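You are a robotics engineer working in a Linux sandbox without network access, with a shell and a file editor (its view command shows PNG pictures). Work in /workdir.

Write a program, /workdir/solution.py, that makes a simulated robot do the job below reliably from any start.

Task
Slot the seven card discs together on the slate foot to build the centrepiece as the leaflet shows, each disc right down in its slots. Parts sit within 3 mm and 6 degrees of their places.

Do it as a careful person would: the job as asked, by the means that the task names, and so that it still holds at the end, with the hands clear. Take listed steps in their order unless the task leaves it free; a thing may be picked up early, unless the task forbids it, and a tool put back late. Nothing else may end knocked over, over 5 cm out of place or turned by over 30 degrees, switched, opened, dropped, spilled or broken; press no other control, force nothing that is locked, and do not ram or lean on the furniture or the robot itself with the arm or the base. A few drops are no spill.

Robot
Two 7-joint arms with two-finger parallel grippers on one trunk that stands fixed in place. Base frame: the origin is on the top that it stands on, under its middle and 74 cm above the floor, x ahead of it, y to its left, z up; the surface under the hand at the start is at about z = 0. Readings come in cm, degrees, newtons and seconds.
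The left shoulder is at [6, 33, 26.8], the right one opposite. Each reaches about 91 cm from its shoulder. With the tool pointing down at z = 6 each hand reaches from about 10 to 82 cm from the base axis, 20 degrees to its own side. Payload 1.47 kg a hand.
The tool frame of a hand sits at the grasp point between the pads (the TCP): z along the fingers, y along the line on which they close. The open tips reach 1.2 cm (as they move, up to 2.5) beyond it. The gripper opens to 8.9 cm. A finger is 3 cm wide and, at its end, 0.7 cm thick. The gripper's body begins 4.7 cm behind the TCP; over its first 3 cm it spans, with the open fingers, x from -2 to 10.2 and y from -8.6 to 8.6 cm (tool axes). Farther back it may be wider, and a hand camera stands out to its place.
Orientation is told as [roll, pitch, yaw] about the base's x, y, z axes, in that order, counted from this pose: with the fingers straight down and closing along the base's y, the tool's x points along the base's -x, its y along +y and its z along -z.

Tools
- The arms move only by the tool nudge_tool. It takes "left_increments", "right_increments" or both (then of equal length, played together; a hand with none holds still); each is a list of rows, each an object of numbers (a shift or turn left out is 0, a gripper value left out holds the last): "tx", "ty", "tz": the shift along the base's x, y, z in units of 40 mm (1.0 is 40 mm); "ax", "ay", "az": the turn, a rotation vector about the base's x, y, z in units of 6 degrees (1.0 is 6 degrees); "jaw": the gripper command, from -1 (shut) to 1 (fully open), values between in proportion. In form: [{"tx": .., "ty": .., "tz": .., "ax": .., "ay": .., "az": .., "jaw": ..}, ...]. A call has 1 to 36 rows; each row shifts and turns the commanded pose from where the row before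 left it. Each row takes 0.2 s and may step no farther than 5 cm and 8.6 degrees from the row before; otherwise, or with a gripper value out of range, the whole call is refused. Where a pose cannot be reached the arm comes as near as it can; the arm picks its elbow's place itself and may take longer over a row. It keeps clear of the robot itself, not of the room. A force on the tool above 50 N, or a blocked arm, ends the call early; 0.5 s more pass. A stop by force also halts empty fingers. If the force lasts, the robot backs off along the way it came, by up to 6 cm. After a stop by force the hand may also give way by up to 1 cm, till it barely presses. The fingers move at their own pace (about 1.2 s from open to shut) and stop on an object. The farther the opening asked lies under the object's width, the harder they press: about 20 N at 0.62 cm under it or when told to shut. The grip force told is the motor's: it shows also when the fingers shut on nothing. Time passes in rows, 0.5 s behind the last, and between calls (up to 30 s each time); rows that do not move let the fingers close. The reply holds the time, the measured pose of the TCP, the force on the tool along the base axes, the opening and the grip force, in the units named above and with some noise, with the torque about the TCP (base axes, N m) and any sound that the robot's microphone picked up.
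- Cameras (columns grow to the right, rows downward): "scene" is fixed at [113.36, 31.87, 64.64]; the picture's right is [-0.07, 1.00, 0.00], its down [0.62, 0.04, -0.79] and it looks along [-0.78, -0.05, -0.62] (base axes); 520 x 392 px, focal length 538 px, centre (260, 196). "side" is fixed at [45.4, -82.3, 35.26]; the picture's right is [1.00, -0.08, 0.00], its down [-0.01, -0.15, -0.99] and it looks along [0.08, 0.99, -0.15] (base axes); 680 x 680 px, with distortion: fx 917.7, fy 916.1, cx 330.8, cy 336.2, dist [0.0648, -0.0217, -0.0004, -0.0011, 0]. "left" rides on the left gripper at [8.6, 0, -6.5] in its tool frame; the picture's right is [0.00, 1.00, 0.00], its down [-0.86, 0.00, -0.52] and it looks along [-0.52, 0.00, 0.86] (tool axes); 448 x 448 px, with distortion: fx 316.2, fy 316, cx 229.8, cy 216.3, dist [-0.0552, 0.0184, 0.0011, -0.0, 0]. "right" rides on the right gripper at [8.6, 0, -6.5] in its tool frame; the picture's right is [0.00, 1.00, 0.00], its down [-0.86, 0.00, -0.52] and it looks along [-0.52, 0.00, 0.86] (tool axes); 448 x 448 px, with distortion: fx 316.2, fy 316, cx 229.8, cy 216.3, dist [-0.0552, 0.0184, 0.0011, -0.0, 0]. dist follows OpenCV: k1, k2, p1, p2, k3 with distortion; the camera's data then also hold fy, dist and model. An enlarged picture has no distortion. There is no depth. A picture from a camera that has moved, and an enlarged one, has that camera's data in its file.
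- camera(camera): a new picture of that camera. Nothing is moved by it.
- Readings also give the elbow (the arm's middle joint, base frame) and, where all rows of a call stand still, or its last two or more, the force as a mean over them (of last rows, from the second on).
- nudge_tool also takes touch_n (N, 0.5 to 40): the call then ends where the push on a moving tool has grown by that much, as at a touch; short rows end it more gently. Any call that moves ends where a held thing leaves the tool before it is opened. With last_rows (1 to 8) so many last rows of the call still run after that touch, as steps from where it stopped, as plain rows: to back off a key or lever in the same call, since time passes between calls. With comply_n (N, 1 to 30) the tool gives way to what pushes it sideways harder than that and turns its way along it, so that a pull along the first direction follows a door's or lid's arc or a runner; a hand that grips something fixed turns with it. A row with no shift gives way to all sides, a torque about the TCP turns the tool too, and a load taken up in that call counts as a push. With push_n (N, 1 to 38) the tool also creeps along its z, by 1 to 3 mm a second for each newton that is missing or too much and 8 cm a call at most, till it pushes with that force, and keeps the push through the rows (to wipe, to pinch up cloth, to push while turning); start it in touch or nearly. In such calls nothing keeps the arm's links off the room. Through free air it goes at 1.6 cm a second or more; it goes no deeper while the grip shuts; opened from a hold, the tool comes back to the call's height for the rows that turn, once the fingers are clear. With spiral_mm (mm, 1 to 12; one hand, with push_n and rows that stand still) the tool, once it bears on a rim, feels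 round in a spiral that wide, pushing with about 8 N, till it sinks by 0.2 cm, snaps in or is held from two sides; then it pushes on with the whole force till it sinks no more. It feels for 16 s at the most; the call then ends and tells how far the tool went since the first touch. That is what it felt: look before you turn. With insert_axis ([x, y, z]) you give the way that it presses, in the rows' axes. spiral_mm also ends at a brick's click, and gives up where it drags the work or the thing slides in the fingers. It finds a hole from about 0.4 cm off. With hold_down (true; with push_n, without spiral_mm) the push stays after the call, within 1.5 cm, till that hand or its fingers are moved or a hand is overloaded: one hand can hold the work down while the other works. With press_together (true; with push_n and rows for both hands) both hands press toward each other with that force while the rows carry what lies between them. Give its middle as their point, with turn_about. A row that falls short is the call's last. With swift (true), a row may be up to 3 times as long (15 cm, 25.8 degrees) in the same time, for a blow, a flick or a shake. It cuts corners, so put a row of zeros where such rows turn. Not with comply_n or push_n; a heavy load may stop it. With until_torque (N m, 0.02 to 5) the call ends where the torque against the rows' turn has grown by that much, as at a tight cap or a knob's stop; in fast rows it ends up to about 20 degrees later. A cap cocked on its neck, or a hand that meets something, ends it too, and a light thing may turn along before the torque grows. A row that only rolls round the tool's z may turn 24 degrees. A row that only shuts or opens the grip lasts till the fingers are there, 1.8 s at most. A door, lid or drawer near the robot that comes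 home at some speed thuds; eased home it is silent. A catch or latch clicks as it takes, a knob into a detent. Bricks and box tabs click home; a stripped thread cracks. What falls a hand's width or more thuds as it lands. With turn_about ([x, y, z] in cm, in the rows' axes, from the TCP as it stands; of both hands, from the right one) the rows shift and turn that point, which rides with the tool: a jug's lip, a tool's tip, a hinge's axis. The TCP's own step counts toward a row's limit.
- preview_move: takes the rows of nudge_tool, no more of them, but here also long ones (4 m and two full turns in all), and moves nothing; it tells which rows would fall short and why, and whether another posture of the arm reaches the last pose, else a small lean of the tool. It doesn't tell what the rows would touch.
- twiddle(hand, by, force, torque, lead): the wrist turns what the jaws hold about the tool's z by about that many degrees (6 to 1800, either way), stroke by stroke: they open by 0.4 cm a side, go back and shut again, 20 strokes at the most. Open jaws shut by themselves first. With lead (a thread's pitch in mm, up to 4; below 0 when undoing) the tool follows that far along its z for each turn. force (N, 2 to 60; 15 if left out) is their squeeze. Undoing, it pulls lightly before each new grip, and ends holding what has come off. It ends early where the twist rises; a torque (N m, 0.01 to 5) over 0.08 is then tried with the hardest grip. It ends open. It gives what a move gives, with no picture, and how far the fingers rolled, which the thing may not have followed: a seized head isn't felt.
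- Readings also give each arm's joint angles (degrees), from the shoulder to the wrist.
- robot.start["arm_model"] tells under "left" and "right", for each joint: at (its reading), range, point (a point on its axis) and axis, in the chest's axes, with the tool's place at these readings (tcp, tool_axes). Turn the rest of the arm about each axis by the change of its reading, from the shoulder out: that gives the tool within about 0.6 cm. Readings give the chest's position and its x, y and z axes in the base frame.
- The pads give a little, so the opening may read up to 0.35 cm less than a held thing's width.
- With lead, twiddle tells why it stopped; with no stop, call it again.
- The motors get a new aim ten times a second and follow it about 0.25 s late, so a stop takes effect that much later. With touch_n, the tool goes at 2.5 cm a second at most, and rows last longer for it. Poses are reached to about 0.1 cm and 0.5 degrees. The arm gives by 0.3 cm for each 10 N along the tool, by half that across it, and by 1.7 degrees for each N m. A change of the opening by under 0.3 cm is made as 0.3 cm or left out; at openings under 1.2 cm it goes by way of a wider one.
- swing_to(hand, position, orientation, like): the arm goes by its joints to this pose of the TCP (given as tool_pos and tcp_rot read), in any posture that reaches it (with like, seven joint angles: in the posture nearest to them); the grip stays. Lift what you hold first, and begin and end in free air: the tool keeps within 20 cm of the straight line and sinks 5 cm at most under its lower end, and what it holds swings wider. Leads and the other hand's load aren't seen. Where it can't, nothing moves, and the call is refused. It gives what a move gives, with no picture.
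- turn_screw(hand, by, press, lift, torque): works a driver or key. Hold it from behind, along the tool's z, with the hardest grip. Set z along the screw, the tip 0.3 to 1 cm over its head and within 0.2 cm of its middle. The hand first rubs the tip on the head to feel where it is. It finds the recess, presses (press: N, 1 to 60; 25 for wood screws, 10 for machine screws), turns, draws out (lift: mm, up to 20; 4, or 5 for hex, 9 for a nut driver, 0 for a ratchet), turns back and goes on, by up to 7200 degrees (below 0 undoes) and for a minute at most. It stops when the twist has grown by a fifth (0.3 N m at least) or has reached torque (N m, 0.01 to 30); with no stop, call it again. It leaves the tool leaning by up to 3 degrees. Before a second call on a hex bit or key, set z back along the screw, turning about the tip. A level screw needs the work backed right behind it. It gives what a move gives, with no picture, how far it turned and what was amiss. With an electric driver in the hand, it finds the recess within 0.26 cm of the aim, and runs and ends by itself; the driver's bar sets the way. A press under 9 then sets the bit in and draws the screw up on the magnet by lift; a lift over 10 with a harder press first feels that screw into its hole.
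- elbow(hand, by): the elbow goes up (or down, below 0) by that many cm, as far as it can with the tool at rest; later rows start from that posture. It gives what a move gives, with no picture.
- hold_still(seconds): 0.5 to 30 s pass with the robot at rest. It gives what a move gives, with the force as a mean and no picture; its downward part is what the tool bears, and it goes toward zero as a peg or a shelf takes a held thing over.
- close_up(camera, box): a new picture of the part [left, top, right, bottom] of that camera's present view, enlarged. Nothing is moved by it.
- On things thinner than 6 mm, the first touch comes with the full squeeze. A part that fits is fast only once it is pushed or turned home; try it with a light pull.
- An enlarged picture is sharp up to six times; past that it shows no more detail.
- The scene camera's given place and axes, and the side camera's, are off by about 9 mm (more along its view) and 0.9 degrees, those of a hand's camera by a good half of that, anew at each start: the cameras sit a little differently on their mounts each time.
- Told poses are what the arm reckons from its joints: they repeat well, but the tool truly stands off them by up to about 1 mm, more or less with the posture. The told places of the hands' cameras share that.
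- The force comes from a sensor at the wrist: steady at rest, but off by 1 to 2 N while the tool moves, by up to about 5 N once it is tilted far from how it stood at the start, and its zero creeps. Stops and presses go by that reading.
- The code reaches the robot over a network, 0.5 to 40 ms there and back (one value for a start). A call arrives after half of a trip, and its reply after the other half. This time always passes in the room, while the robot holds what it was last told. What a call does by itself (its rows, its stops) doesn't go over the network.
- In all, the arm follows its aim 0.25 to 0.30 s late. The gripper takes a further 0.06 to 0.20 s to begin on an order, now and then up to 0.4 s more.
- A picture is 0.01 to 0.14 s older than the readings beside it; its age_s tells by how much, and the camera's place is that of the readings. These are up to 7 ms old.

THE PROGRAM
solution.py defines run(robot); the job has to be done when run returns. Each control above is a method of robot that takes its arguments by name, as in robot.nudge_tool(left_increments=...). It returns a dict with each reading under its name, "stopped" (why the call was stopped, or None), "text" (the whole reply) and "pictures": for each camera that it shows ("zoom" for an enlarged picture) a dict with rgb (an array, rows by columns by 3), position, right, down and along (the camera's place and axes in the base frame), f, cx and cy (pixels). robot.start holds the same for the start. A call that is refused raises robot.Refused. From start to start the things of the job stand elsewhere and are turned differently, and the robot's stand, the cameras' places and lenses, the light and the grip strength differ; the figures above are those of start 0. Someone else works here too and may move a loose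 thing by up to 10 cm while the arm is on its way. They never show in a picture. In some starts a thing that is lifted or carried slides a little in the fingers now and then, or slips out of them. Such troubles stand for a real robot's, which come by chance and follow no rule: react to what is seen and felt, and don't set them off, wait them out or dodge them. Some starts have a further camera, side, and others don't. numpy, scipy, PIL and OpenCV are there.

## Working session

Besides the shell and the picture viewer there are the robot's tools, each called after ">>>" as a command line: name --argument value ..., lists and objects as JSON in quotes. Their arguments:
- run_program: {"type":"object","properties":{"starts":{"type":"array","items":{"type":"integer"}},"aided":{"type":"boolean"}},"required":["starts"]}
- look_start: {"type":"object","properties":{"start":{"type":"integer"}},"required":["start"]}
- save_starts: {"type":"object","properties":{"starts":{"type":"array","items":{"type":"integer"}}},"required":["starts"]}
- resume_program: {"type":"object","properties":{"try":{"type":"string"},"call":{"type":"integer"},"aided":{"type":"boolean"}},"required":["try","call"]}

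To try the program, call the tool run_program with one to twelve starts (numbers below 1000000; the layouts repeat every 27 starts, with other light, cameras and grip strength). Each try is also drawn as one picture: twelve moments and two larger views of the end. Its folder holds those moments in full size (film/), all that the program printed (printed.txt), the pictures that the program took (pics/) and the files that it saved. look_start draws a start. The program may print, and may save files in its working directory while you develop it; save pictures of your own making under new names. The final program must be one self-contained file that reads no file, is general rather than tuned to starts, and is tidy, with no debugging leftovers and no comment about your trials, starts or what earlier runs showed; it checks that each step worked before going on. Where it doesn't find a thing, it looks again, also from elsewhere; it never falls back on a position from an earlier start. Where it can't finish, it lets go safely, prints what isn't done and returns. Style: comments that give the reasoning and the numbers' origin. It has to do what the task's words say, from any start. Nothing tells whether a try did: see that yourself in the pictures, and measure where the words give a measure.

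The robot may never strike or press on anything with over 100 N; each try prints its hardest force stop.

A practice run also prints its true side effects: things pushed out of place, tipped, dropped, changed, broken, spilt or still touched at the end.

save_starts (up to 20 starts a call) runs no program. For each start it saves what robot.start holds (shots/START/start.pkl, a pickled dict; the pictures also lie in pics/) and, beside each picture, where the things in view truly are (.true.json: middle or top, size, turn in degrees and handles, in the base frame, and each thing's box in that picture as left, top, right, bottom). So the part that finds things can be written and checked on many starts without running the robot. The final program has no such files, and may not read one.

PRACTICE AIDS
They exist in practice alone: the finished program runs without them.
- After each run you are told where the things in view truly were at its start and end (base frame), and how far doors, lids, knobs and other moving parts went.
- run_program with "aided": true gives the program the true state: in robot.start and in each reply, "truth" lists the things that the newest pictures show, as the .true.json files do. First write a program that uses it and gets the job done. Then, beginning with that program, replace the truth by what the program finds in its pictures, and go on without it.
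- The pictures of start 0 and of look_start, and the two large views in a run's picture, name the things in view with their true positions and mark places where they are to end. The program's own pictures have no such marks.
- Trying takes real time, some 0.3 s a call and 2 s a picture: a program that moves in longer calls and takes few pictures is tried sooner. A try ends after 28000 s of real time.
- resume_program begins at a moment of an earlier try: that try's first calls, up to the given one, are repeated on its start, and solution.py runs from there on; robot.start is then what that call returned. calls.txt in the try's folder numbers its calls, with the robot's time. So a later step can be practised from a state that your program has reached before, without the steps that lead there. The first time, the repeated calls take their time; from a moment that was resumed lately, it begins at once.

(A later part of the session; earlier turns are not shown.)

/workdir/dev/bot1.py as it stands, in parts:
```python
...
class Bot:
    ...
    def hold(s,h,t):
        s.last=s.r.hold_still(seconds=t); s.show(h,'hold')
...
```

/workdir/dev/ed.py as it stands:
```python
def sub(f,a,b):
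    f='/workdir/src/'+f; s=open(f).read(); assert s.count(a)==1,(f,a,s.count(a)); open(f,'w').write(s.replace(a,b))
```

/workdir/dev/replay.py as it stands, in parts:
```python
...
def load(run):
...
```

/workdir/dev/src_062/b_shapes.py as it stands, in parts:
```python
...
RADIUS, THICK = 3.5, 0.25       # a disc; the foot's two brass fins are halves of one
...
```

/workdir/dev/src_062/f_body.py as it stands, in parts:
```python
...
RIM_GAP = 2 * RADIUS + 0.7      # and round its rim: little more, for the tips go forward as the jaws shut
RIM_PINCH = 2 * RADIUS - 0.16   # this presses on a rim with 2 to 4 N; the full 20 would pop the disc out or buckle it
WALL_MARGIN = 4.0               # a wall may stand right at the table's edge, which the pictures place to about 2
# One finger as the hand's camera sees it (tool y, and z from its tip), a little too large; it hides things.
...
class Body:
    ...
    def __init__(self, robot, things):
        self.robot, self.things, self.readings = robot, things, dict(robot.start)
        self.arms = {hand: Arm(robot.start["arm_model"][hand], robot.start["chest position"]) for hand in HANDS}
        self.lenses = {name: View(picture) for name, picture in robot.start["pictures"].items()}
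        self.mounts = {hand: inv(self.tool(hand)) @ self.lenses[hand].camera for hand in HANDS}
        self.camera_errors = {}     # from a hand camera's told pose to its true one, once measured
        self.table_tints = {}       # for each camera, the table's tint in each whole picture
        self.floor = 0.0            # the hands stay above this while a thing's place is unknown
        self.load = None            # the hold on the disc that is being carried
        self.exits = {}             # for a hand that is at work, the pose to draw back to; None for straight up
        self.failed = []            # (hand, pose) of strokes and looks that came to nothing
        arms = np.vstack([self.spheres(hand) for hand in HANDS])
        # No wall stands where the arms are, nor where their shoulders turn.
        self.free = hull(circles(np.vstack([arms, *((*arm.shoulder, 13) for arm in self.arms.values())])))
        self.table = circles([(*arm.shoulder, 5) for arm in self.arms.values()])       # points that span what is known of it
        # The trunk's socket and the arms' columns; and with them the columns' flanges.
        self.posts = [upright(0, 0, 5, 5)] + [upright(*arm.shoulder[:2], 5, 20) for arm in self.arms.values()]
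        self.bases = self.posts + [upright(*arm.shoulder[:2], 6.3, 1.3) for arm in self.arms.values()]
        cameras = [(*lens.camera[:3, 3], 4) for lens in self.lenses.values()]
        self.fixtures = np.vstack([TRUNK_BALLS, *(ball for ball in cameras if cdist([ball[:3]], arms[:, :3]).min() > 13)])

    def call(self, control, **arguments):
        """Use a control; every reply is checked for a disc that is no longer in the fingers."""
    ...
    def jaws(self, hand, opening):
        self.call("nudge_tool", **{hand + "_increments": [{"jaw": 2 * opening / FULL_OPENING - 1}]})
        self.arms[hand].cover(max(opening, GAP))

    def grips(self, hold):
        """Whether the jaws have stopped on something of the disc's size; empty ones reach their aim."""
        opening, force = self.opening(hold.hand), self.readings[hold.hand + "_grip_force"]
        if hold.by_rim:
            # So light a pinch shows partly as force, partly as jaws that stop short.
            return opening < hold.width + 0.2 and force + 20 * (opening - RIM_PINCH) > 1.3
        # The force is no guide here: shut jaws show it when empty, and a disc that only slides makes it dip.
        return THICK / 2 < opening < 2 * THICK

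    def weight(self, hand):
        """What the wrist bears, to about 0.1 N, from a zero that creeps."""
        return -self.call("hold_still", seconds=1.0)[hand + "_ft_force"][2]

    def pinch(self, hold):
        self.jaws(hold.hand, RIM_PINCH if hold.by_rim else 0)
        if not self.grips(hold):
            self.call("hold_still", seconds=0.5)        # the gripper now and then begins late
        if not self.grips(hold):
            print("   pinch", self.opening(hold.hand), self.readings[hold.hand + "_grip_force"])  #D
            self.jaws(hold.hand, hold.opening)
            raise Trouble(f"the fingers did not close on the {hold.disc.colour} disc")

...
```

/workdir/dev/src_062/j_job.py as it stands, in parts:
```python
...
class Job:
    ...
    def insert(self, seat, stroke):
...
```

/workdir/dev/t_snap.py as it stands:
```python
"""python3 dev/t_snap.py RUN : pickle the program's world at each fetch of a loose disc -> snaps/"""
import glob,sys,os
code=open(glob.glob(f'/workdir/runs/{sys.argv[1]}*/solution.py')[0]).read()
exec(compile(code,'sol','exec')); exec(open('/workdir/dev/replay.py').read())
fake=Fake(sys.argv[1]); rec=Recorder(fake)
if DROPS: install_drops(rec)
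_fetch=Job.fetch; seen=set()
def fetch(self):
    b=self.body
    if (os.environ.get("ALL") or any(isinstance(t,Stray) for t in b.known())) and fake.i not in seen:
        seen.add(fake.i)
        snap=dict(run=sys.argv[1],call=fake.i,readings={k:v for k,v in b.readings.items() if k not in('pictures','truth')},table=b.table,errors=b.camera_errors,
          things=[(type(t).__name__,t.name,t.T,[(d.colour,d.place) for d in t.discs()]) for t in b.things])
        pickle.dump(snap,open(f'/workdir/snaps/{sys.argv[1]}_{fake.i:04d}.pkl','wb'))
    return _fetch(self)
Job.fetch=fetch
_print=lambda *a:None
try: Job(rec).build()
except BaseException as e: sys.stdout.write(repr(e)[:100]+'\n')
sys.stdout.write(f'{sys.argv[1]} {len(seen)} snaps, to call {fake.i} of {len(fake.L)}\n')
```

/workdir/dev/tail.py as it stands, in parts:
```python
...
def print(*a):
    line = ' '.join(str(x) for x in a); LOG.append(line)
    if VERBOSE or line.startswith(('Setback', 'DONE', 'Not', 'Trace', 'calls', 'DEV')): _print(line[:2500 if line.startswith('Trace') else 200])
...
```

View /workdir/view/a.jpg

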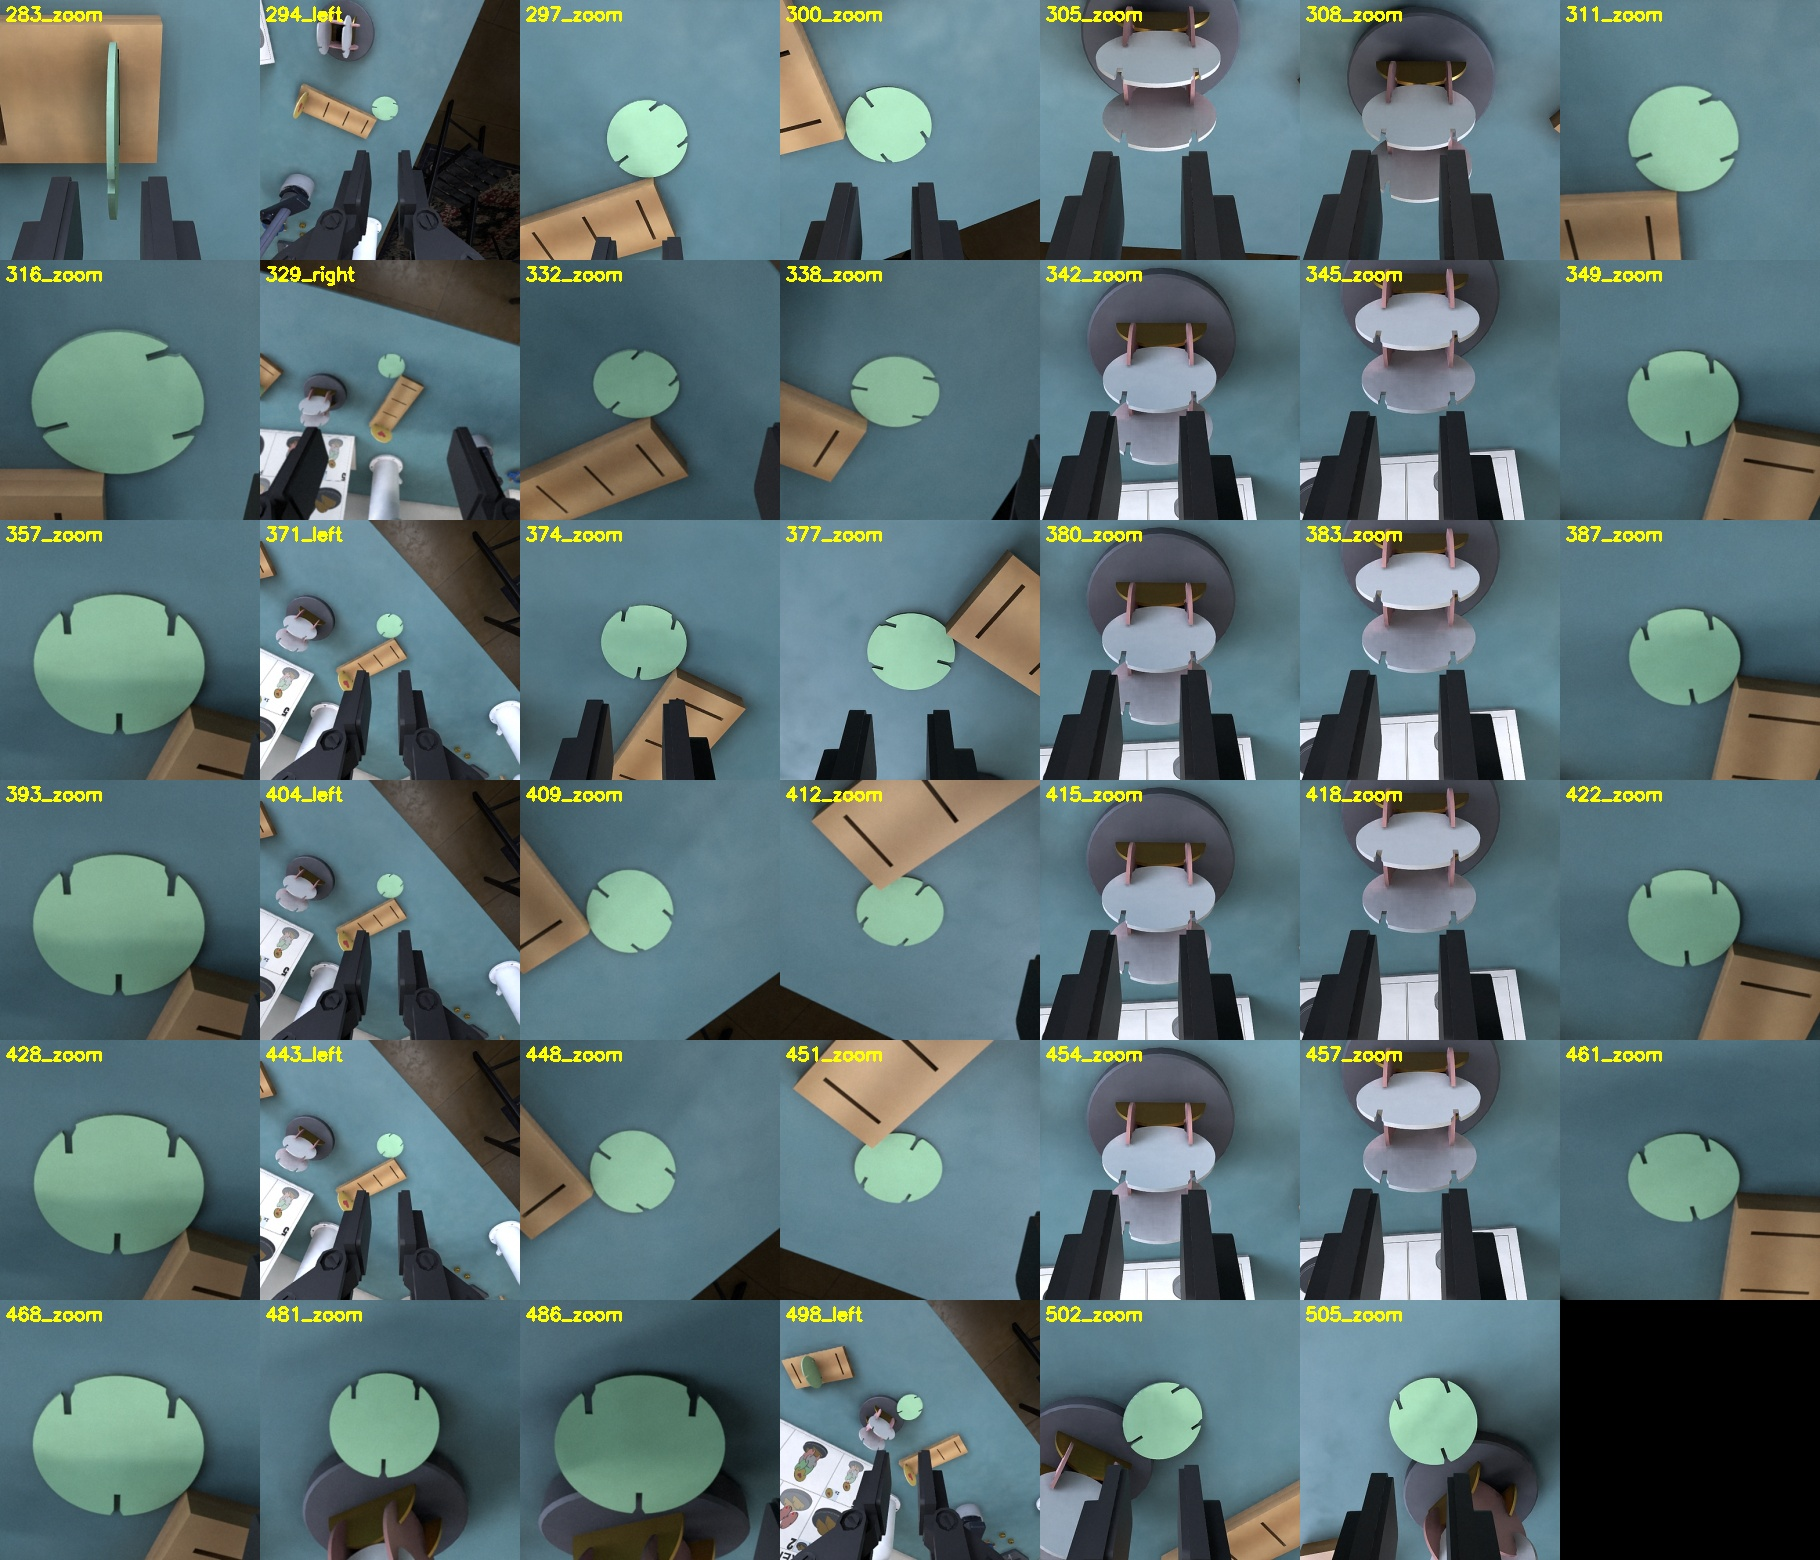

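```bash
cd /workdir; cat > solution.py <<'E'
def run(robot):
    h='right'
    def p(tag,r): print(tag,r['time'],r[h+'_tool_pos'],r[h+'_tcp_rot'],'w',r[h+'_gripper_width'],'g',r[h+'_grip_force'],r[h+'_ft_force'],(r.get('stopped') or '')[:60])
    def n(rows,**k): return robot.nudge_tool(**{h+'_increments':rows},**k)
    p('start',robot.start)
    p('pinch',n([{'jaw':2*6.84/8.9-1}]))
    p('hold',robot.hold_still(seconds=0.5))
    p('hold',robot.hold_still(seconds=0.5))
    p('lift',n([{'tz':0.5}],touch_n=15))
    p('hold',robot.hold_still(seconds=0.5))
    p('hold',robot.hold_still(seconds=0.5))
    robot.camera(camera=h)
E
```

```text
(no output)
```

>>> resume_program --try "062_start157" --call 471

```text
start 157: the program ran to its end; ended at 695 s after 7 calls; force stops 0; side effects: none; picture: runs/064_start157/film.png
truly, at the start (base frame, cm): slate foot middle [43.8, 30.3, 2.8], turned 50.0 degrees; slotted disc middle [31.0, 13.6, 4.2], turned 32.0 degrees; slotted disc middle [55.7, 49.7, 4.2], turned 11.0 degrees; slotted disc middle [28.1, 18.2, 4.2], turned 32.0 degrees; slotted disc middle [57.7, 38.9, 4.2], turned 11.0 degrees; slotted disc middle [33.9, 8.9, 4.2], turned 32.0 degrees; slotted disc middle [56.7, 44.3, 4.2], turned 11.0 degrees; slotted disc middle [25.2, 22.9, 4.2], turned 32.0 degrees; leaflet middle [29.3, 56.6, 13.3], turned 55.0 degrees; disc rack middle [56.8, 44.3, 0.8], turned 11.0 degrees; disc rack middle [29.6, 16.0, 0.8], turned 32.0 degrees
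truly, at the end (base frame, cm): slate foot middle [43.8, 30.3, 2.8], turned 50.0 degrees; slotted disc middle [45.1, 31.8, 5.6], turned -40.0 degrees; slotted disc middle [42.5, 28.8, 5.6], turned -40.0 degrees; slotted disc middle [42.3, 31.6, 9.2], turned 50.0 degrees; slotted disc middle [45.4, 29.0, 9.2], turned 50.0 degrees; slotted disc middle [46.6, 22.8, 1.3], turned 17.0 degrees; slotted disc middle [56.7, 44.3, 4.2], turned 11.0 degrees; slotted disc middle [25.3, 22.9, 4.2], turned 31.0 degrees; disc rack middle [29.6, 15.9, 0.8], turned 31.0 degrees; disc rack middle [56.8, 44.3, 0.8], turned 11.0 degrees; leaflet middle [29.3, 56.6, 13.3], turned 55.0 degrees
start 688.8 [46.78, 22.3, 2.27] [-0.2, -19.5, 105.9] w 7.68 g 0.1 [-0.2, -0.5, -0.2] 
pinch 689.8 [46.82, 22.33, 2.31] [0.2, -19.3, 105.8] w 6.96 g 19.9 [0.0, -1.1, 0.9] 
hold 690.8 [46.78, 22.33, 2.29] [0.2, -19.3, 105.7] w 6.96 g 2.2 [-0.3, -0.2, 0.1] 
hold 691.8 [46.78, 22.32, 2.32] [0.2, -19.3, 105.7] w 6.96 g 26.9 [-0.5, -0.3, 0.4] 
lift 692.6 [46.84, 22.35, 3.54] [0.2, -19.3, 105.7] w 6.8 g 0.1 [-0.2, 0.3, 0.1] stopped in row 1 (right hand): the held thing left the tool;
hold 693.6 [46.83, 22.34, 3.53] [0.2, -19.3, 105.7] w 6.8 g 0.0 [-0.1, 0.2, 0.0] 
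hold 694.6 [46.84, 22.34, 3.52] [0.2, -19.3, 105.7] w 6.8 g 0.1 [-0.1, 0.2, 0.0]
```

```bash
cd /workdir; grep -n "DEPTH\|def tip_reach" -B1 -A3 src/*.py | head -80; sed -n 1,110p src/i_holds.py
```

```text
src/b_shapes.py-9-SLOT_HALF = 0.15
src/b_shapes.py:10:FLARE_HALF, FLARE_DEPTH = 0.30, 0.33
src/b_shapes.py-11-FOOT_RADIUS, FOOT_TOP = 6.0, 2.0
src/b_shapes.py-12-RACK_WIDTH, RACK_TOP, RACK_PITCH, RACK_END = 7.0, 1.6, 5.5, 2.0
src/b_shapes.py-13-RACK_DISC_Z = 4.2               # height of a disc's middle while it stands in a rack
--
src/b_shapes.py-73-    for x in sorted(slots, reverse=True):
src/b_shapes.py:74:        neck = rim(x) - FLARE_DEPTH
src/b_shapes.py-75-        walls = []
src/b_shapes.py-76-        for side in (1, -1):
src/b_shapes.py-77-            wall = [(x + side * SLOT_HALF, ROOTS[abs(x)]), (x + side * SLOT_HALF, neck)]
--
src/c_arm.py-34-
src/c_arm.py:35:def tip_reach(opening):
src/c_arm.py-36-    """How far the fingertips lie beyond the TCP: on their 5.5 cm links they go from 1.2 (open) to 2.5."""
src/c_arm.py-37-    return 1.2 + math.sqrt(5.5 ** 2 - (3.55 - (FULL_OPENING - opening) / 2) ** 2) - 4.2
src/c_arm.py-38-
--
src/i_holds.py-5-REACH = 2.7             # from the TCP to a held disc's middle: the tips, 2.4 on, then stay above the discs below
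src/i_holds.py:6:DEPTH = 0.8             # how far the tips go past a disc's plane to take it by its rim, unless they touch first
src/i_holds.py-7-STANDOFF = 4.5          # this far back the tips are still 1.2 off the rim
src/i_holds.py-8-HANDOVER = 50           # what passing a disc to the other hand costs, against awkward postures
src/i_holds.py-9-SPINS = [pose(spin=spin) @ pose(yaw=flip) for spin in range(0, 360, 15) for flip in (0, 180)]
--
src/i_holds.py-12-# Leaning by about 40 degrees, a disc that is held by its rim shows only its edge to the hand's camera.
src/i_holds.py:13:BY_RIM = [(10 + abs(lean) / 3 + 20 * (lean > 20) + 10 * (DEPTH - depth),
src/i_holds.py-14-           pose(z=tip_reach(2 * RADIUS) - depth, spin=lean) @ pose(lean=90))
src/i_holds.py:15:          for depth, lean in itertools.product((DEPTH, 0.45), range(-45, 46, 15))]
src/i_holds.py-16-SHIFTS = (3, 6, 10)     # the longest gets a disc from the middle of a rack's board right off it
src/i_holds.py-17-OVERLAP = 1.4           # a disc is leant this far over an edge: the fingers, 1.5 each side of its middle, then miss the edge
src/i_holds.py-18-
--
src/j_job.py-354-        if hold.by_rim:
src/j_job.py:355:            body.move(hand, body.tool(hand) @ pose(z=DEPTH - tip_reach(hold.width) + middle[2]), step=0.2, touch_n=3)
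src/j_job.py-356-        self.tare = body.weight(hand)
src/j_job.py-357-        body.pinch(hold)
src/j_job.py-358-        thing.remove(disc)


# ---------------------------------------------------------------- ways to hold a disc

REACH = 2.7             # from the TCP to a held disc's middle: the tips, 2.4 on, then stay above the discs below
DEPTH = 0.8             # how far the tips go past a disc's plane to take it by its rim, unless they touch first
STANDOFF = 4.5          # this far back the tips are still 1.2 off the rim
HANDOVER = 50           # what passing a disc to the other hand costs, against awkward postures
SPINS = [pose(spin=spin) @ pose(yaw=flip) for spin in range(0, 360, 15) for flip in (0, 180)]
# Shallower holds leave room for things nearby, or for the other hand.
BY_FACES = [(0, pose(z=REACH)), (6, pose(z=REACH + 0.8)), (12, pose(z=REACH + 1.6))]
# Leaning by about 40 degrees, a disc that is held by its rim shows only its edge to the hand's camera.
BY_RIM = [(10 + abs(lean) / 3 + 20 * (lean > 20) + 10 * (DEPTH - depth),
           pose(z=tip_reach(2 * RADIUS) - depth, spin=lean) @ pose(lean=90))
          for depth, lean in itertools.product((DEPTH, 0.45), range(-45, 46, 15))]
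SHIFTS = (3, 6, 10)     # the longest gets a disc from the middle of a rack's board right off it
OVERLAP = 1.4           # a disc is leant this far over an edge: the fingers, 1.5 each side of its middle, then miss the edge


def with_disc(hold):
    """Spheres that cover a hand and the rim of the disc that it holds."""
    return np.vstack([hand_balls(hold.width), np.insert(carry(hold.place, ring(RADIUS - 0.1, 66)), 3, 0.17, axis=1)])


def tilt(tool):
    """How far the fingers are from pointing straight down."""
    return math.degrees(math.acos(np.clip(-tool[2, 2], -1, 1)))


def levelled(T):
    """A disc's pose, laid exactly flat if the pictures cannot tell it from that."""
    axis = np.cross(T[:3, 1], (0, 0, np.sign(T[2, 1])))
    if T[2, 1] ** 2 < 0.5 or np.linalg.norm(axis) > math.sin(math.radians(4)):
        return T
    return pose(*T[:3, 3]) @ twist(np.r_[0, 0, 0, np.degrees(axis)]) @ pose(*-T[:3, 3]) @ T


def grips(T, solids):
    """The (penalty, place) of all holds on the disc at T that come from above and close on nothing else."""
    # The spins count from the disc's level diameter, often the only one whose two ends are both free.
    level = pose(spin=-math.degrees(math.atan2(T[2, 0], T[2, 2])))
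    for kind, shut in ((BY_FACES, hand_balls(THICK)), (BY_RIM, hand_balls(2 * RADIUS))):
        for (penalty, place), spin in itertools.product(kind, SPINS):
            tool = T @ inv(place @ spin @ level)
            if tilt(tool) < 62 and room([tool], shut, solids) > 0.05:
                yield penalty + tilt(tool) / 3, place @ spin @ level


def proppings(T, ledges):
    """Ways to lean the disc that lies flat at T on a ledge: (penalty, the tool's poses from the pinch on)."""
    reach = tip_reach(2 * RADIUS)
    for ledge, flip in itertools.product(ledges, (0, 180)):
        slope = math.degrees(math.asin(ledge[2, 3] / (2 * RADIUS - OVERLAP)))
        end = pose(z=0.3) @ ledge @ pose(spin=slope) @ pose(RADIUS - OVERLAP, 0, reach, flip) @ DOWN
        before = pose(*(OVERLAP + 0.5) * ledge[:3, 0]) @ end
        # The way is just above the table, or else over the discs in the racks.
        for turned, rise in itertools.product((0, -30, 30, -60, 60, -90, 90), (0, RACK_DISC_Z + RADIUS + 1)):
            start = viewpoint((*T[:2, 3], 0), angles(ledge)[0] + flip + turned, reach + 0.3)
            path = [start, pose(z=rise) @ start, pose(z=rise) @ before, before, end] if rise else [start, before, end]
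            yield math.dist(start[:3, 3], before[:3, 3]) + abs(turned) / 5 + 5 * rise, path


def shiftings(T, solids, cramp):
    """Some ways to shift the disc at T with shut fingertips: (penalty, whether they press, the tool at first, its way).

    They either press on its face and drag it, or else come down beside it and shove its rim.
    """
    normal, tips = T[:3, 1] * np.sign(T[2, 1]), np.array([ball for ball in hand_balls(0) if ball[3] < 0.5])
    outline = np.insert(ring(RADIUS - 0.2, 36), 3, 0.0, axis=1)
    for bearing, length in itertools.product(range(0, 360, 15), SHIFTS):
        (ahead, aside), steps = pose(yaw=bearing)[:3, :2].T, np.arange(0.5, length, 0.5)
        squeeze = max(-room([pose(*step * ahead[:2], 0.3) @ T for step in steps], outline, solids), 0)
        cramps = np.array([cramp(T[:2, 3] + step * ahead[:2]) for step in steps])
        # It must not be worse off than now.  What stands in its way may be pushed along, so such a way has to be short.
        if cramps[-1] > max(cramps[0], 25) or (squeeze > 0.1 and length > SHIFTS[0]):
            continue
        for _ in range(400):
            lean, presses = max(RANDOM.uniform(-15, 70), 0), bool(normal[2] > 0.6 and RANDOM.random() < 0.5)
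            tool = twist([0, 0, 0, *lean * unit(RANDOM.normal(size=2)), 0]) @ viewpoint((0, 0, 0), RANDOM.uniform(0, 360), 0)
            down = normal if presses else np.array([0.0, 0.0, 1.0])
            ends = carry(tool, tips[:, :3]) - tips[:, 3:] * down
            tip = ends[ends @ down < np.min(ends @ down) + 0.1].mean(0)
            spot = T[:3, :3] @ RANDOM.choice(ring(RADIUS - presses, 24))
            # Off its middle line the disc turns aside; and pressing fingers slip over it by a third of the way or more.
            gone = (min(0.7 * length, RADIUS - spot @ ahead) if presses else length) * (1 - abs(spot @ aside) / RADIUS)
            penalty = np.interp(gone, steps, cramps) + 4 * (SHIFTS[-1] - gone) + 200 * squeeze + lean / 3
            if presses:
                yield penalty, True, pose(*T[:3, 3] + spot - tip + (0, 0, 1)) @ tool, length * ahead
            elif spot @ ahead < 0.5:
                yield penalty, False, pose(*T[:3, 3] + spot - tip - 2.5 * ahead - (0, 0, 0.6)) @ tool, (length + 1) * ahead


class Routes:
    """What it takes to get a disc from a hold into a free seat, directly or by way of the other hand."""

    def __init__(self, body, tower):
        self.body, self.tower = body, tower
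        self.planners = {hand: body.planner(hand, alone=True) for hand in HANDS}
        self.seatings, self.offerings, self.costs = {}, {}, {}

    def seating(self, hold):
        """The best (cost, stroke, seat, turn of the disc into itself) that needs no other hand."""
        found = [(np.inf, None, None, None)]
        for seat, same in itertools.product(self.tower.free_seats(), symmetries(hold.disc.colour)):
            work = self.tower.T @ seat @ inv(hold.place @ same)
            # Leaning by more, the fingers would come down on the discs below.
            if tilt(work) < 36 and not hold.by_rim:
                stroke = self.planners[hold.hand].stroke(work, GAP, self.body.hindrances())
                found.append((stroke.cost + tilt(work) / 3, stroke, seat, same))
        return min(found, key=lambda entry: entry[0])
```

```bash
cd /workdir; cat > solution.py <<'E'
def run(robot):
    h='right'
    def p(tag,r): print(tag,r['time'],r[h+'_tool_pos'],'w',r[h+'_gripper_width'],'g',r[h+'_grip_force'],r[h+'_ft_force'],(r.get('stopped') or '')[-30:])
    def n(rows,**k): return robot.nudge_tool(**{h+'_increments':rows},**k)
    z0=robot.start[h+'_tool_pos'][2]
    for aim in (6.94,6.91,6.89,6.87,6.85):
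        print('--',aim)
        p('pinch',n([{'jaw':2*aim/8.9-1}]))
        p('hold',robot.hold_still(seconds=0.5))
        p('lift',n([{'tz':0.5}],touch_n=15))
        r=robot.hold_still(seconds=0.5); p('hold',r)
        r=robot.hold_still(seconds=0.5); p('hold',r)
        if r[h+'_gripper_width']<6.92: n([{'jaw':2*7.7/8.9-1}])
        p('down',n([{'tz':(z0-r[h+'_tool_pos'][2])/4}],touch_n=5))
        n([{'jaw':2*7.7/8.9-1}])
E
```

```text
(no output)
```

>>> resume_program --try "062_start157" --call 471

```text
start 157: the program ran to its end; ended at 726 s after 35 calls; force stops 0; side effects: none; picture: runs/065_start157/film.png
truly, at the start (base frame, cm): slate foot middle [43.8, 30.3, 2.8], turned 50.0 degrees; slotted disc middle [31.0, 13.6, 4.2], turned 32.0 degrees; slotted disc middle [55.7, 49.7, 4.2], turned 11.0 degrees; slotted disc middle [28.1, 18.2, 4.2], turned 32.0 degrees; slotted disc middle [57.7, 38.9, 4.2], turned 11.0 degrees; slotted disc middle [33.9, 8.9, 4.2], turned 32.0 degrees; slotted disc middle [56.7, 44.3, 4.2], turned 11.0 degrees; slotted disc middle [25.2, 22.9, 4.2], turned 32.0 degrees; leaflet middle [29.3, 56.6, 13.3], turned 55.0 degrees; disc rack middle [56.8, 44.3, 0.8], turned 11.0 degrees; disc rack middle [29.6, 16.0, 0.8], turned 32.0 degrees
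truly, at the end (base frame, cm): slate foot middle [43.8, 30.3, 2.8], turned 50.0 degrees; slotted disc middle [45.1, 31.8, 5.6], turned -40.0 degrees; slotted disc middle [42.5, 28.8, 5.6], turned -40.0 degrees; slotted disc middle [42.3, 31.6, 9.2], turned 50.0 degrees; slotted disc middle [45.4, 29.0, 9.2], turned 50.0 degrees; slotted disc middle [46.7, 22.8, 1.3], turned 17.0 degrees; slotted disc middle [56.7, 44.3, 4.2], turned 11.0 degrees; slotted disc middle [25.3, 22.9, 4.2], turned 31.0 degrees; disc rack middle [29.6, 15.9, 0.8], turned 31.0 degrees; disc rack middle [56.8, 44.3, 0.8], turned 11.0 degrees; leaflet middle [29.3, 56.6, 13.3], turned 55.0 degrees
-- 6.94
pinch 689.8 [46.86, 22.29, 2.25] w 7.0 g 0.5 [-0.1, -0.4, 0.6] 
hold 690.8 [46.85, 22.29, 2.25] w 7.0 g 0.3 [0.0, -0.3, 0.7] 
lift 692.1 [46.84, 22.31, 4.28] w 7.0 g 0.6 [-0.5, 0.4, -0.1] 
hold 693.1 [46.84, 22.32, 4.26] w 7.0 g 0.1 [-0.4, 0.3, -0.3] 
hold 694.1 [46.84, 22.32, 4.26] w 7.0 g 0.3 [-0.5, 0.2, -0.3] 
down 695.5 [46.82, 22.32, 2.27] w 7.0 g 0.4 [-0.5, -0.5, 0.7] 
-- 6.91
pinch 697.6 [46.83, 22.32, 2.27] w 6.96 g 2.7 [-0.1, -0.2, 0.6] 
hold 698.6 [46.83, 22.32, 2.27] w 6.96 g 1.8 [0.0, 0.0, 0.7] 
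lift 699.9 [46.78, 22.31, 4.25] w 6.96 g 2.0 [0.1, 0.0, 0.0] 
hold 700.9 [46.77, 22.33, 4.25] w 6.96 g 2.0 [0.1, 0.0, 0.0] 
hold 701.9 [46.77, 22.33, 4.25] w 6.96 g 2.4 [0.0, -0.1, 0.0] 
down 703.3 [46.78, 22.32, 2.31] w 6.96 g 1.3 [-0.2, 0.2, 0.0] 
-- 6.89
pinch 705.4 [46.78, 22.32, 2.3] w 7.0 g 2.0 [-0.1, 0.1, 0.3] 
hold 706.4 [46.78, 22.32, 2.3] w 7.0 g 2.8 [-0.1, 0.0, 0.4] 
lift 707.7 [46.78, 22.3, 4.32] w 7.0 g 2.8 [-0.3, 0.1, 0.3] 
hold 708.7 [46.77, 22.3, 4.28] w 7.0 g 2.8 [-0.2, 0.0, 0.2] 
hold 709.7 [46.77, 22.31, 4.29] w 7.0 g 2.9 [-0.2, 0.1, 0.2] 
down 711.1 [46.78, 22.3, 2.29] w 6.96 g 2.6 [-0.2, -0.1, 0.3] 
-- 6.87
pinch 713.2 [46.79, 22.3, 2.29] w 6.96 g 2.9 [-0.1, -0.2, 0.4] 
hold 714.2 [46.79, 22.29, 2.29] w 6.96 g 2.5 [0.0, 0.0, 0.4] 
lift 715.5 [46.83, 22.27, 4.31] w 6.96 g 2.6 [-0.2, 0.1, -0.2] 
hold 716.5 [46.81, 22.27, 4.27] w 6.96 g 2.2 [-0.2, 0.3, -0.2] 
hold 717.5 [46.82, 22.28, 4.28] w 6.96 g 2.4 [-0.3, 0.2, -0.1] 
down 718.9 [46.82, 22.35, 2.3] w 6.96 g 3.1 [-0.3, -0.3, 0.5] 
-- 6.85
pinch 720.8 [46.85, 22.35, 2.32] w 6.96 g 17.9 [-0.2, -0.4, 0.5] 
hold 721.8 [46.83, 22.34, 2.3] w 7.0 g 9.1 [-0.8, -0.8, 0.9] 
lift 722.4 [46.81, 22.37, 2.78] w 6.96 g 3.5 [-0.2, -0.2, 0.5] d pose is now the measured one
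hold 723.4 [46.81, 22.36, 2.77] w 6.96 g 3.2 [-0.4, -0.4, 0.1] 
hold 724.4 [46.81, 22.36, 2.77] w 6.96 g 3.5 [-0.3, -0.3, 0.0] 
down 725.1 [46.84, 22.36, 2.28] w 6.96 g 3.6 [-0.2, 0.1, -0.2]
```

```bash
cd /workdir; cat > dev/t_rim.py <<'E'
import sys,pickle,glob,os
for d in sorted(glob.glob('/workdir/runs/*')):
    n=os.path.basename(d)
    if int(n[:3])<25 or not os.path.exists(d+'/log.pkl'): continue
    try: st,L=pickle.load(open(d+'/log.pkl','rb'))
    except Exception as e: continue
    for i,(c,k,r) in enumerate(L):
        if isinstance(r,str): continue
        for h in ('left','right'):
            rows=k.get(h+'_increments')
            if rows and 'jaw' in rows[0]:
                aim=(rows[0]['jaw']+1)*4.45
                if 6.5<aim<7.0:
                    seq=[]
                    for c2,k2,r2 in L[i:i+7]:
                        if isinstance(r2,str) or h+'_grip_force' not in r2: continue
                        if seq and 'jaw' in (k2.get(h+'_increments') or [{}])[0]: break
                        seq.append(f"{r2[h+'_gripper_width']}/{r2[h+'_grip_force']}"+('!' if 'left the' in (r2.get('stopped') or '') else ''))
                    print(n,i+1,h[0],round(aim,2),' '.join(seq))
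E
python3 dev/t_rim.py | tail -110
```

```text
028_start25 330 r 6.7 6.97/17.5 6.97/17.1 6.97/17.2 6.97/16.9 6.97/17.2 6.97/16.9
028_start25 437 l 6.7 6.97/18.3 6.97/18.1 6.72/0.4! 6.76/0.1 6.76/0.1 6.76/0.0 6.76/0.1
028_start25 470 l 6.7 6.67/0.2! 6.67/0.2
028_start25 501 l 6.7 6.92/18.7 6.92/18.5 6.92/18.4 6.92/18.5
028_start25 519 r 6.7 6.99/17.5 6.99/17.4 6.99/17.0 6.99/17.7 6.99/16.6 6.99/17.6
028_start6 181 l 6.7 7.0/3.8 7.0/4.3 7.0/3.7 7.0/3.8 7.0/3.9 7.0/4.1
028_start6 291 l 6.7 7.0/4.6 7.0/4.2 7.0/4.5 7.0/4.6 7.0/3.9 7.0/4.2
028_start6 791 l 6.7 6.96/5.4 6.96/5.4 6.96/5.0 6.96/5.4
028_start6 818 r 6.7 7.0/6.2 7.0/5.5 7.0/5.5 7.0/5.3 7.0/5.5 7.0/5.4
031_start13 107 l 6.7 7.0/17.4 7.0/17.5 7.0/17.2 7.0/17.1 7.0/17.1 7.0/17.5
031_start13 200 r 6.7 7.0/17.0 7.0/16.7 7.0/17.0 7.0/17.4 7.0/16.6 7.0/17.1
031_start19 231 r 6.7 6.96/16.2 6.96/16.1 6.96/16.5 6.96/16.3 6.96/16.6 6.96/16.3
031_start19 302 r 6.7 6.96/16.4 6.96/15.9 6.96/16.3 6.96/16.9 6.96/15.9
031_start19 371 r 6.7 7.0/17.2 7.0/16.5 7.0/17.1 7.0/17.2 7.0/17.3 7.0/16.9
031_start25 197 r 6.7 6.99/17.7 6.99/18.0 6.99/17.4 6.99/17.9 6.99/18.2 6.99/17.3
031_start25 319 r 6.7 6.99/17.9 6.99/16.8 6.99/18.0 6.99/18.0
031_start25 351 r 6.7 6.97/17.6 6.97/17.0 6.97/18.0 6.97/17.6 6.97/17.5 6.97/17.9
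031_start25 522 l 6.7 6.97/17.8 6.97/17.5 6.97/18.0 6.97/17.6 6.97/18.3 6.97/17.6
031_start25 679 l 6.7 6.97/17.8 6.81/14.5 6.72/0.0! 6.72/0.1 6.72/0.1 6.72/0.0
031_start25 705 l 6.7 6.97/18.4 6.97/18.1 6.97/18.1 6.97/17.8 6.97/17.7 6.97/17.5
031_start25 726 r 6.7 6.99/18.4 6.99/18.2 6.99/17.6 6.99/17.8 6.99/17.6 6.99/17.5
031_start6 124 l 6.7 7.0/4.7 7.0/4.4 7.0/4.3 7.0/4.7 7.0/4.7 7.0/3.8
031_start6 231 l 6.7 7.0/5.0 7.0/5.1 7.0/5.0 7.0/5.3 7.0/5.4 7.0/5.0
031_start6 316 r 6.7 6.96/5.1 6.96/4.7 6.96/5.1 6.96/5.3 6.96/4.7 6.96/5.5
031_start6 365 r 6.7 6.96/4.6 6.96/4.3 6.96/3.7 6.96/3.7
031_start6 385 r 6.7 6.96/4.5 6.96/3.9 6.96/4.0 6.96/4.3 6.96/4.4 6.96/4.4
031_start6 577 l 6.7 6.96/5.5 6.96/6.2 6.96/6.1 6.96/5.2
031_start6 601 r 6.7 7.0/5.4 7.0/5.2 7.0/5.8 7.0/5.4 7.0/5.3 7.0/5.8
031_start6 680 r 6.7 7.0/4.9 7.0/5.6 7.0/5.6 7.0/5.1 7.0/5.4
032_start10 155 l 6.7 7.0/16.9 6.96/16.2 6.96/15.5 6.96/16.2 6.96/15.5 6.96/15.8
032_start10 253 r 6.7 7.0/17.5 7.0/17.4 7.0/17.5 7.0/17.5 7.0/18.3 7.0/17.5
032_start10 388 r 6.7 7.0/17.6 7.0/17.5
032_start10 629 r 6.7 7.0/17.2 7.0/16.6 6.64/0.1! 6.64/0.1 6.64/0.0 6.64/0.1 6.64/0.1
032_start10 658 r 6.7 6.96/17.1 6.96/16.3 6.72/0.6! 6.72/0.1 6.72/0.0 6.72/0.1 6.72/0.0
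032_start10 686 r 6.7 6.96/17.0 6.96/16.4 6.72/0.2! 6.77/0.1 6.77/0.1 6.77/0.1 6.77/0.0
032_start10 714 r 6.7 6.64/0.1! 6.64/0.3
032_start10 731 l 6.7 7.0/16.9 7.0/16.3 7.0/16.7 7.0/16.4
032_start10 753 l 6.7 6.96/16.3 6.96/16.5 6.96/16.7 6.96/16.5 6.96/16.8 6.96/16.3
032_start10 795 r 6.7 6.96/17.5 6.33/2.1 6.64/0.0! 6.64/0.0 6.64/0.1 6.64/0.0 6.64/0.1
032_start10 821 r 6.7 6.96/17.2 6.96/16.6 6.96/17.2 6.96/16.8
032_start10 842 r 6.7 6.92/15.8 6.92/15.7 6.92/15.6 6.92/15.2 6.92/15.5 6.92/16.0
032_start13 112 l 6.7 6.95/16.9 6.95/17.7 6.95/17.4 6.95/17.8 6.95/17.4 6.95/16.7
032_start13 191 r 6.7 6.92/15.3 6.92/15.6 6.92/15.6 6.92/15.3 6.92/15.6 6.92/15.1
032_start16 78 l 6.7 7.0/4.6 7.0/4.9 7.0/4.3 7.0/4.7 7.0/4.6 7.0/4.8
032_start19 325 r 6.7 6.92/16.3 6.92/15.4 6.92/15.7 6.92/15.6 6.92/15.0 6.96/17.2
032_start19 408 r 6.7 7.0/15.8 7.0/16.4 7.0/16.1 7.0/16.1
032_start19 432 r 6.7 7.0/17.5 7.0/17.8 6.96/16.2 6.96/16.8 6.96/16.4 6.92/14.8
034_start13 99 l 6.7 7.0/16.7 7.0/16.8 7.0/16.9 7.0/16.5
034_start13 123 l 6.7 7.0/17.6 7.0/17.5 7.0/17.8 7.0/17.3 7.0/17.3 7.0/17.3
035_start16 50 r 6.7 6.95/4.5 6.95/4.6 6.92/4.2 6.92/3.9 6.92/4.0 6.92/4.3
036_start19 30 l 6.7 6.96/17.8 6.96/17.6 6.96/14.3 6.96/15.1 6.96/15.0 6.96/14.9
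038_start25 113 l 6.7 6.97/19.2 6.97/18.1 6.97/18.3 6.97/18.1
038_start25 167 r 6.7 6.92/18.9 6.92/18.9 6.92/18.9 6.92/18.5 6.92/18.4 6.92/18.1
038_start25 457 r 6.7 6.97/18.6 6.97/18.4 6.97/17.8 6.97/18.2 6.97/18.4 6.97/18.0
039_start20 248 r 6.7 7.0/17.5 7.0/14.9 7.0/14.6 7.0/15.2 7.0/14.5 7.0/14.9
039_start25 152 r 6.7 6.97/18.0 6.97/18.0 6.97/17.6 6.97/17.9 6.97/18.2
041_start15 302 l 6.7 6.96/5.7 6.96/5.5 6.96/5.4 6.96/4.9 6.96/5.3 6.96/5.5
041_start15 640 r 6.7 7.0/6.2 6.79/2.9 6.67/0.1! 6.67/0.1 6.67/0.1 6.67/0.2 6.67/0.1
041_start15 679 l 6.7 6.96/6.1 6.96/5.7 6.96/5.3 6.96/5.7
041_start15 697 l 6.7 6.96/3.6 6.96/4.3 6.96/3.8 6.96/4.2 6.96/4.2 6.96/4.3
041_start20 113 l 6.7 6.91/18.4 6.91/18.3 6.91/17.8 6.91/17.9 6.91/17.7 6.91/18.2
041_start20 423 l 6.7 6.97/17.3 6.97/17.3 6.97/17.8 6.97/18.2 6.97/17.5 6.97/17.2
041_start24 106 l 6.7 6.99/17.2 6.99/17.7 6.99/16.4 6.99/17.2 6.99/17.4 6.99/18.0
041_start24 210 l 6.7 6.95/17.0 6.95/16.8 6.95/16.8 6.95/16.9 6.95/17.1 6.95/17.0
041_start24 316 r 6.7 6.93/17.4 6.93/17.4 6.93/16.6 6.93/16.7 6.93/16.8 6.93/17.0
041_start24 858 l 6.7 6.95/16.6 6.95/16.2 6.95/15.8 6.95/16.2
041_start24 876 l 6.7 6.93/17.3 6.93/17.2 6.93/17.3 6.93/16.7 6.93/17.7 6.93/16.8
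041_start24 971 r 6.7 6.93/17.0 6.93/16.8 6.93/16.5 6.93/17.3 6.93/17.3 6.93/17.9
041_start4 121 r 6.7 6.96/17.7 6.96/18.1 6.96/17.0 6.96/17.7 6.96/17.3 6.96/17.5
041_start4 217 l 6.7 6.96/17.6 6.96/17.3 6.73/0.0! 6.73/0.0 6.73/0.0 6.73/0.1
041_start4 242 l 6.7 6.96/16.5 6.96/16.5 6.32/0.1! 6.73/0.0 6.73/0.0 6.73/0.0 6.73/0.0
041_start4 267 l 6.7 6.96/16.7 6.96/17.1 6.73/0.1! 6.73/0.0 6.73/0.1 6.73/0.0 6.73/0.1
041_start4 297 l 6.7 6.96/17.8 6.96/16.9 6.73/0.1! 6.73/0.1 6.73/0.1 6.73/0.2 6.73/0.0
041_start4 324 l 6.7 6.96/17.0 6.96/16.6 6.23/0.0! 6.73/0.1 6.73/0.1 6.73/0.0 6.73/0.1
041_start4 350 l 6.7 6.93/17.8 6.73/13.3 6.67/0.3! 6.67/0.1 6.67/0.0 6.67/0.0 6.67/0.1
041_start4 380 l 6.7 6.96/18.3 6.96/17.6 6.73/0.2! 6.73/0.2 6.73/0.0 6.73/0.1 6.73/0.1
041_start4 410 l 6.7 6.93/0.0! 6.67/0.1
041_start4 429 l 6.7 6.96/18.5 6.67/0.2! 6.67/0.0 6.67/0.1 6.67/0.1 6.67/0.0
041_start4 455 l 6.7 6.93/18.9 6.93/18.1 6.93/18.2 6.93/18.4
041_start4 476 l 6.7 6.93/18.6 6.93/18.7 6.93/18.3 6.93/18.1 6.93/18.3 6.93/17.9
041_start4 831 r 6.7 6.99/17.8 6.99/17.9 6.99/17.4 6.99/17.4
041_start4 890 l 6.7 6.79/1.6 6.79/2.6 6.73/0.3 6.73/0.0 6.73/0.1 6.73/0.0 6.73/0.1
041_start4 921 r 6.7 6.96/17.1 6.96/16.6 6.96/16.0 6.96/17.1
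041_start4 966 l 6.7 6.96/15.0 6.96/15.5 6.67/0.0! 6.67/0.1 6.67/0.2 6.67/0.1 6.67/0.1
041_start4 993 l 6.7 6.96/17.3 6.96/17.7 6.21/0.2! 6.67/0.1 6.67/0.0 6.67/0.1 6.67/0.1
041_start4 1023 l 6.7 6.93/17.6 6.93/18.3 6.93/17.5 6.93/17.5
041_start4 1069 l 6.7 6.96/18.3 6.29/1.5 6.73/0.4! 6.67/0.1 6.67/0.1 6.67/0.0 6.67/0.1
041_start4 1095 l 6.7 6.96/17.7 6.96/16.9 6.96/16.4 6.96/16.8
041_start4 1135 l 6.7 6.93/17.3 6.93/17.1 6.73/0.1! 6.73/0.1 6.73/0.0 6.73/0.0 6.73/0.0
041_start4 1163 l 6.7 6.96/17.1 6.96/16.9 6.73/0.1! 6.73/0.2
053_start106 437 l 6.88 6.97/2.1 6.97/2.2 6.97/1.7 6.97/1.7 6.97/1.7 6.97/1.9
056_start24 141 l 6.88 6.93/1.5 6.93/1.1 6.93/0.8 6.93/1.1 6.93/1.3 6.93/1.4
056_start24 386 r 6.88 6.93/1.7 6.93/1.8 6.93/2.0 6.93/1.3 6.93/1.1 6.93/1.5
056_start24 592 l 6.88 6.95/3.1 6.95/2.9 6.95/2.6 6.95/2.6 6.95/3.0 6.95/2.5
056_start24 611 l 6.88 6.95/1.2 6.95/2.0 6.95/1.6 6.95/1.2 6.95/1.3 6.95/1.4
056_start4 180 l 6.88 7.89/0.0! 6.99/3.9 6.99/3.4 6.99/3.4 6.99/3.3 6.96/0.1 6.84/0.1
056_start4 221 l 6.88 6.96/10.3 6.96/10.3 6.84/0.1 6.84/0.0 6.84/0.1 6.84/0.0 6.84/0.1
056_start4 255 r 6.88 6.96/2.2 6.96/2.3 6.96/1.8 6.96/2.1
056_start4 280 r 6.88 6.96/2.1 6.96/2.2 6.96/2.2 6.96/2.0 6.96/2.1 6.96/2.4
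056_start4 423 l 6.88 6.96/1.5 6.96/1.9
056_start4 528 r 6.88 6.96/1.3! 6.96/1.4 6.96/1.5 6.96/0.8
056_start4 547 r 6.88 6.93/12.3 6.93/12.0 6.93/12.1 6.93/11.7 6.93/11.6 6.93/11.9
056_start4 676 r 6.88 6.96/1.5 6.93/0.5 6.93/0.1 6.93/0.8 6.93/0.2 6.93/0.0
056_start4 1890 l 6.88 6.96/1.8 6.96/1.5 6.96/1.3 6.96/1.3
056_start4 1909 l 6.88 6.96/2.2 6.96/2.1 6.96/1.9 6.96/2.0 6.96/2.2 6.96/2.4
056_start4 2019 r 6.88 6.96/2.1 6.96/1.8 6.96/1.5 6.96/1.6 6.96/1.8 6.96/1.9
057_start36 42 r 6.84 6.92/1.4 6.92/2.3 6.92/2.0 6.92/1.4 6.92/2.0 6.92/1.8
061_start143 371 r 6.84 6.95/3.2! 6.8/0.0! 6.8/0.0 6.8/0.0 6.8/0.1 6.8/0.0
061_start143 404 r 6.84 6.95/3.5! 6.95/0.7! 6.88/0.1 6.88/0.1 6.88/0.1 6.88/0.0 6.88/0.0
061_start143 436 r 6.84 6.95/1.0 6.95/1.3 6.95/0.8 6.95/1.1 6.95/1.6 6.95/1.3
```

```bash
cd /workdir; cat > /tmp/e.py <<'E'
import sys; sys.path.insert(0,'dev')
from ed import sub
sub('f_body.py','''RIM_PINCH = 2 * RADIUS - 0.16   # this presses on a rim with 2 to 4 N; the full 20 would pop the disc out or buckle it
''','''# A rim is pinched by degrees, each 0.8 N firmer than the last, until the pads press with LIGHT newtons.
# From a little over 3 N on the jaws give their full 20, which would pop the disc out or buckle it.
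RIM_PINCHES, LIGHT = 2 * RADIUS - np.arange(0.08, 0.16, 0.025), 1.5
''')
sub('f_body.py','''        self.load = None            # the hold on the disc that is being carried
''','''        self.load = None            # the hold on the disc that is being carried
        self.rim_pinch = None       # the opening that was last asked for round a rim
''')
sub('f_body.py','''    def grips(self, hold):
        """Whether the jaws have stopped on something of the disc's size; empty ones reach their aim."""
''','''    def stopped_on(self, hold):
        """Whether the jaws have stopped on something of the disc's size; empty ones reach their aim."""
''')
sub('f_body.py','''force + 20 * (opening - RIM_PINCH) > 1.3''','''force + 20 * (opening - self.rim_pinch) > 1.3''')
sub('f_body.py','''        return THICK / 2 < opening < 2 * THICK

''','''        return THICK / 2 < opening < 2 * THICK

    def grips(self, hold):
        """The same, but a second reading has to bear out a doubt: they are noisy, and the jaws can begin late."""
        if not self.stopped_on(hold):
            self.readings.update(self.robot.hold_still(seconds=0.5))
        return self.stopped_on(hold)

''')
sub('f_body.py','''    def pinch(self, hold):
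        self.jaws(hold.hand, RIM_PINCH if hold.by_rim else 0)
        if not self.grips(hold):
            self.call("hold_still", seconds=0.5)        # the gripper now and then begins late
        if not self.grips(hold):
''','''    def pinch_rim(self, hand):
        for opening in RIM_PINCHES:
            self.rim_pinch = opening
            self.jaws(hand, RIM_GAP)        # the jaws make no change of under 0.3
            self.jaws(hand, opening)
            if self.call("hold_still", seconds=0.5)[hand + "_grip_force"] >= LIGHT:
                return

    def pinch(self, hold):
        if hold.by_rim:
            self.pinch_rim(hold.hand)
        else:
            self.jaws(hold.hand, 0)
        if not self.grips(hold):
''')
E
python3 /tmp/e.py; grep -n "RIM_PINCH\b" src/*.py; python3 -c "
import numpy as np; print(7-np.arange(0.08,0.16,0.025))"; ALL=1 python3 dev/t_snap.py 063_start157; ls snaps | grep 063
```

```text
[6.92  6.895 6.87  6.845]
063_start157 7 snaps, to call 338 of 338
032_start16_0063.pkl
063_start157_0022.pkl
063_start157_0079.pkl
063_start157_0120.pkl
063_start157_0159.pkl
063_start157_0217.pkl
063_start157_0258.pkl
063_start157_0298.pkl
```

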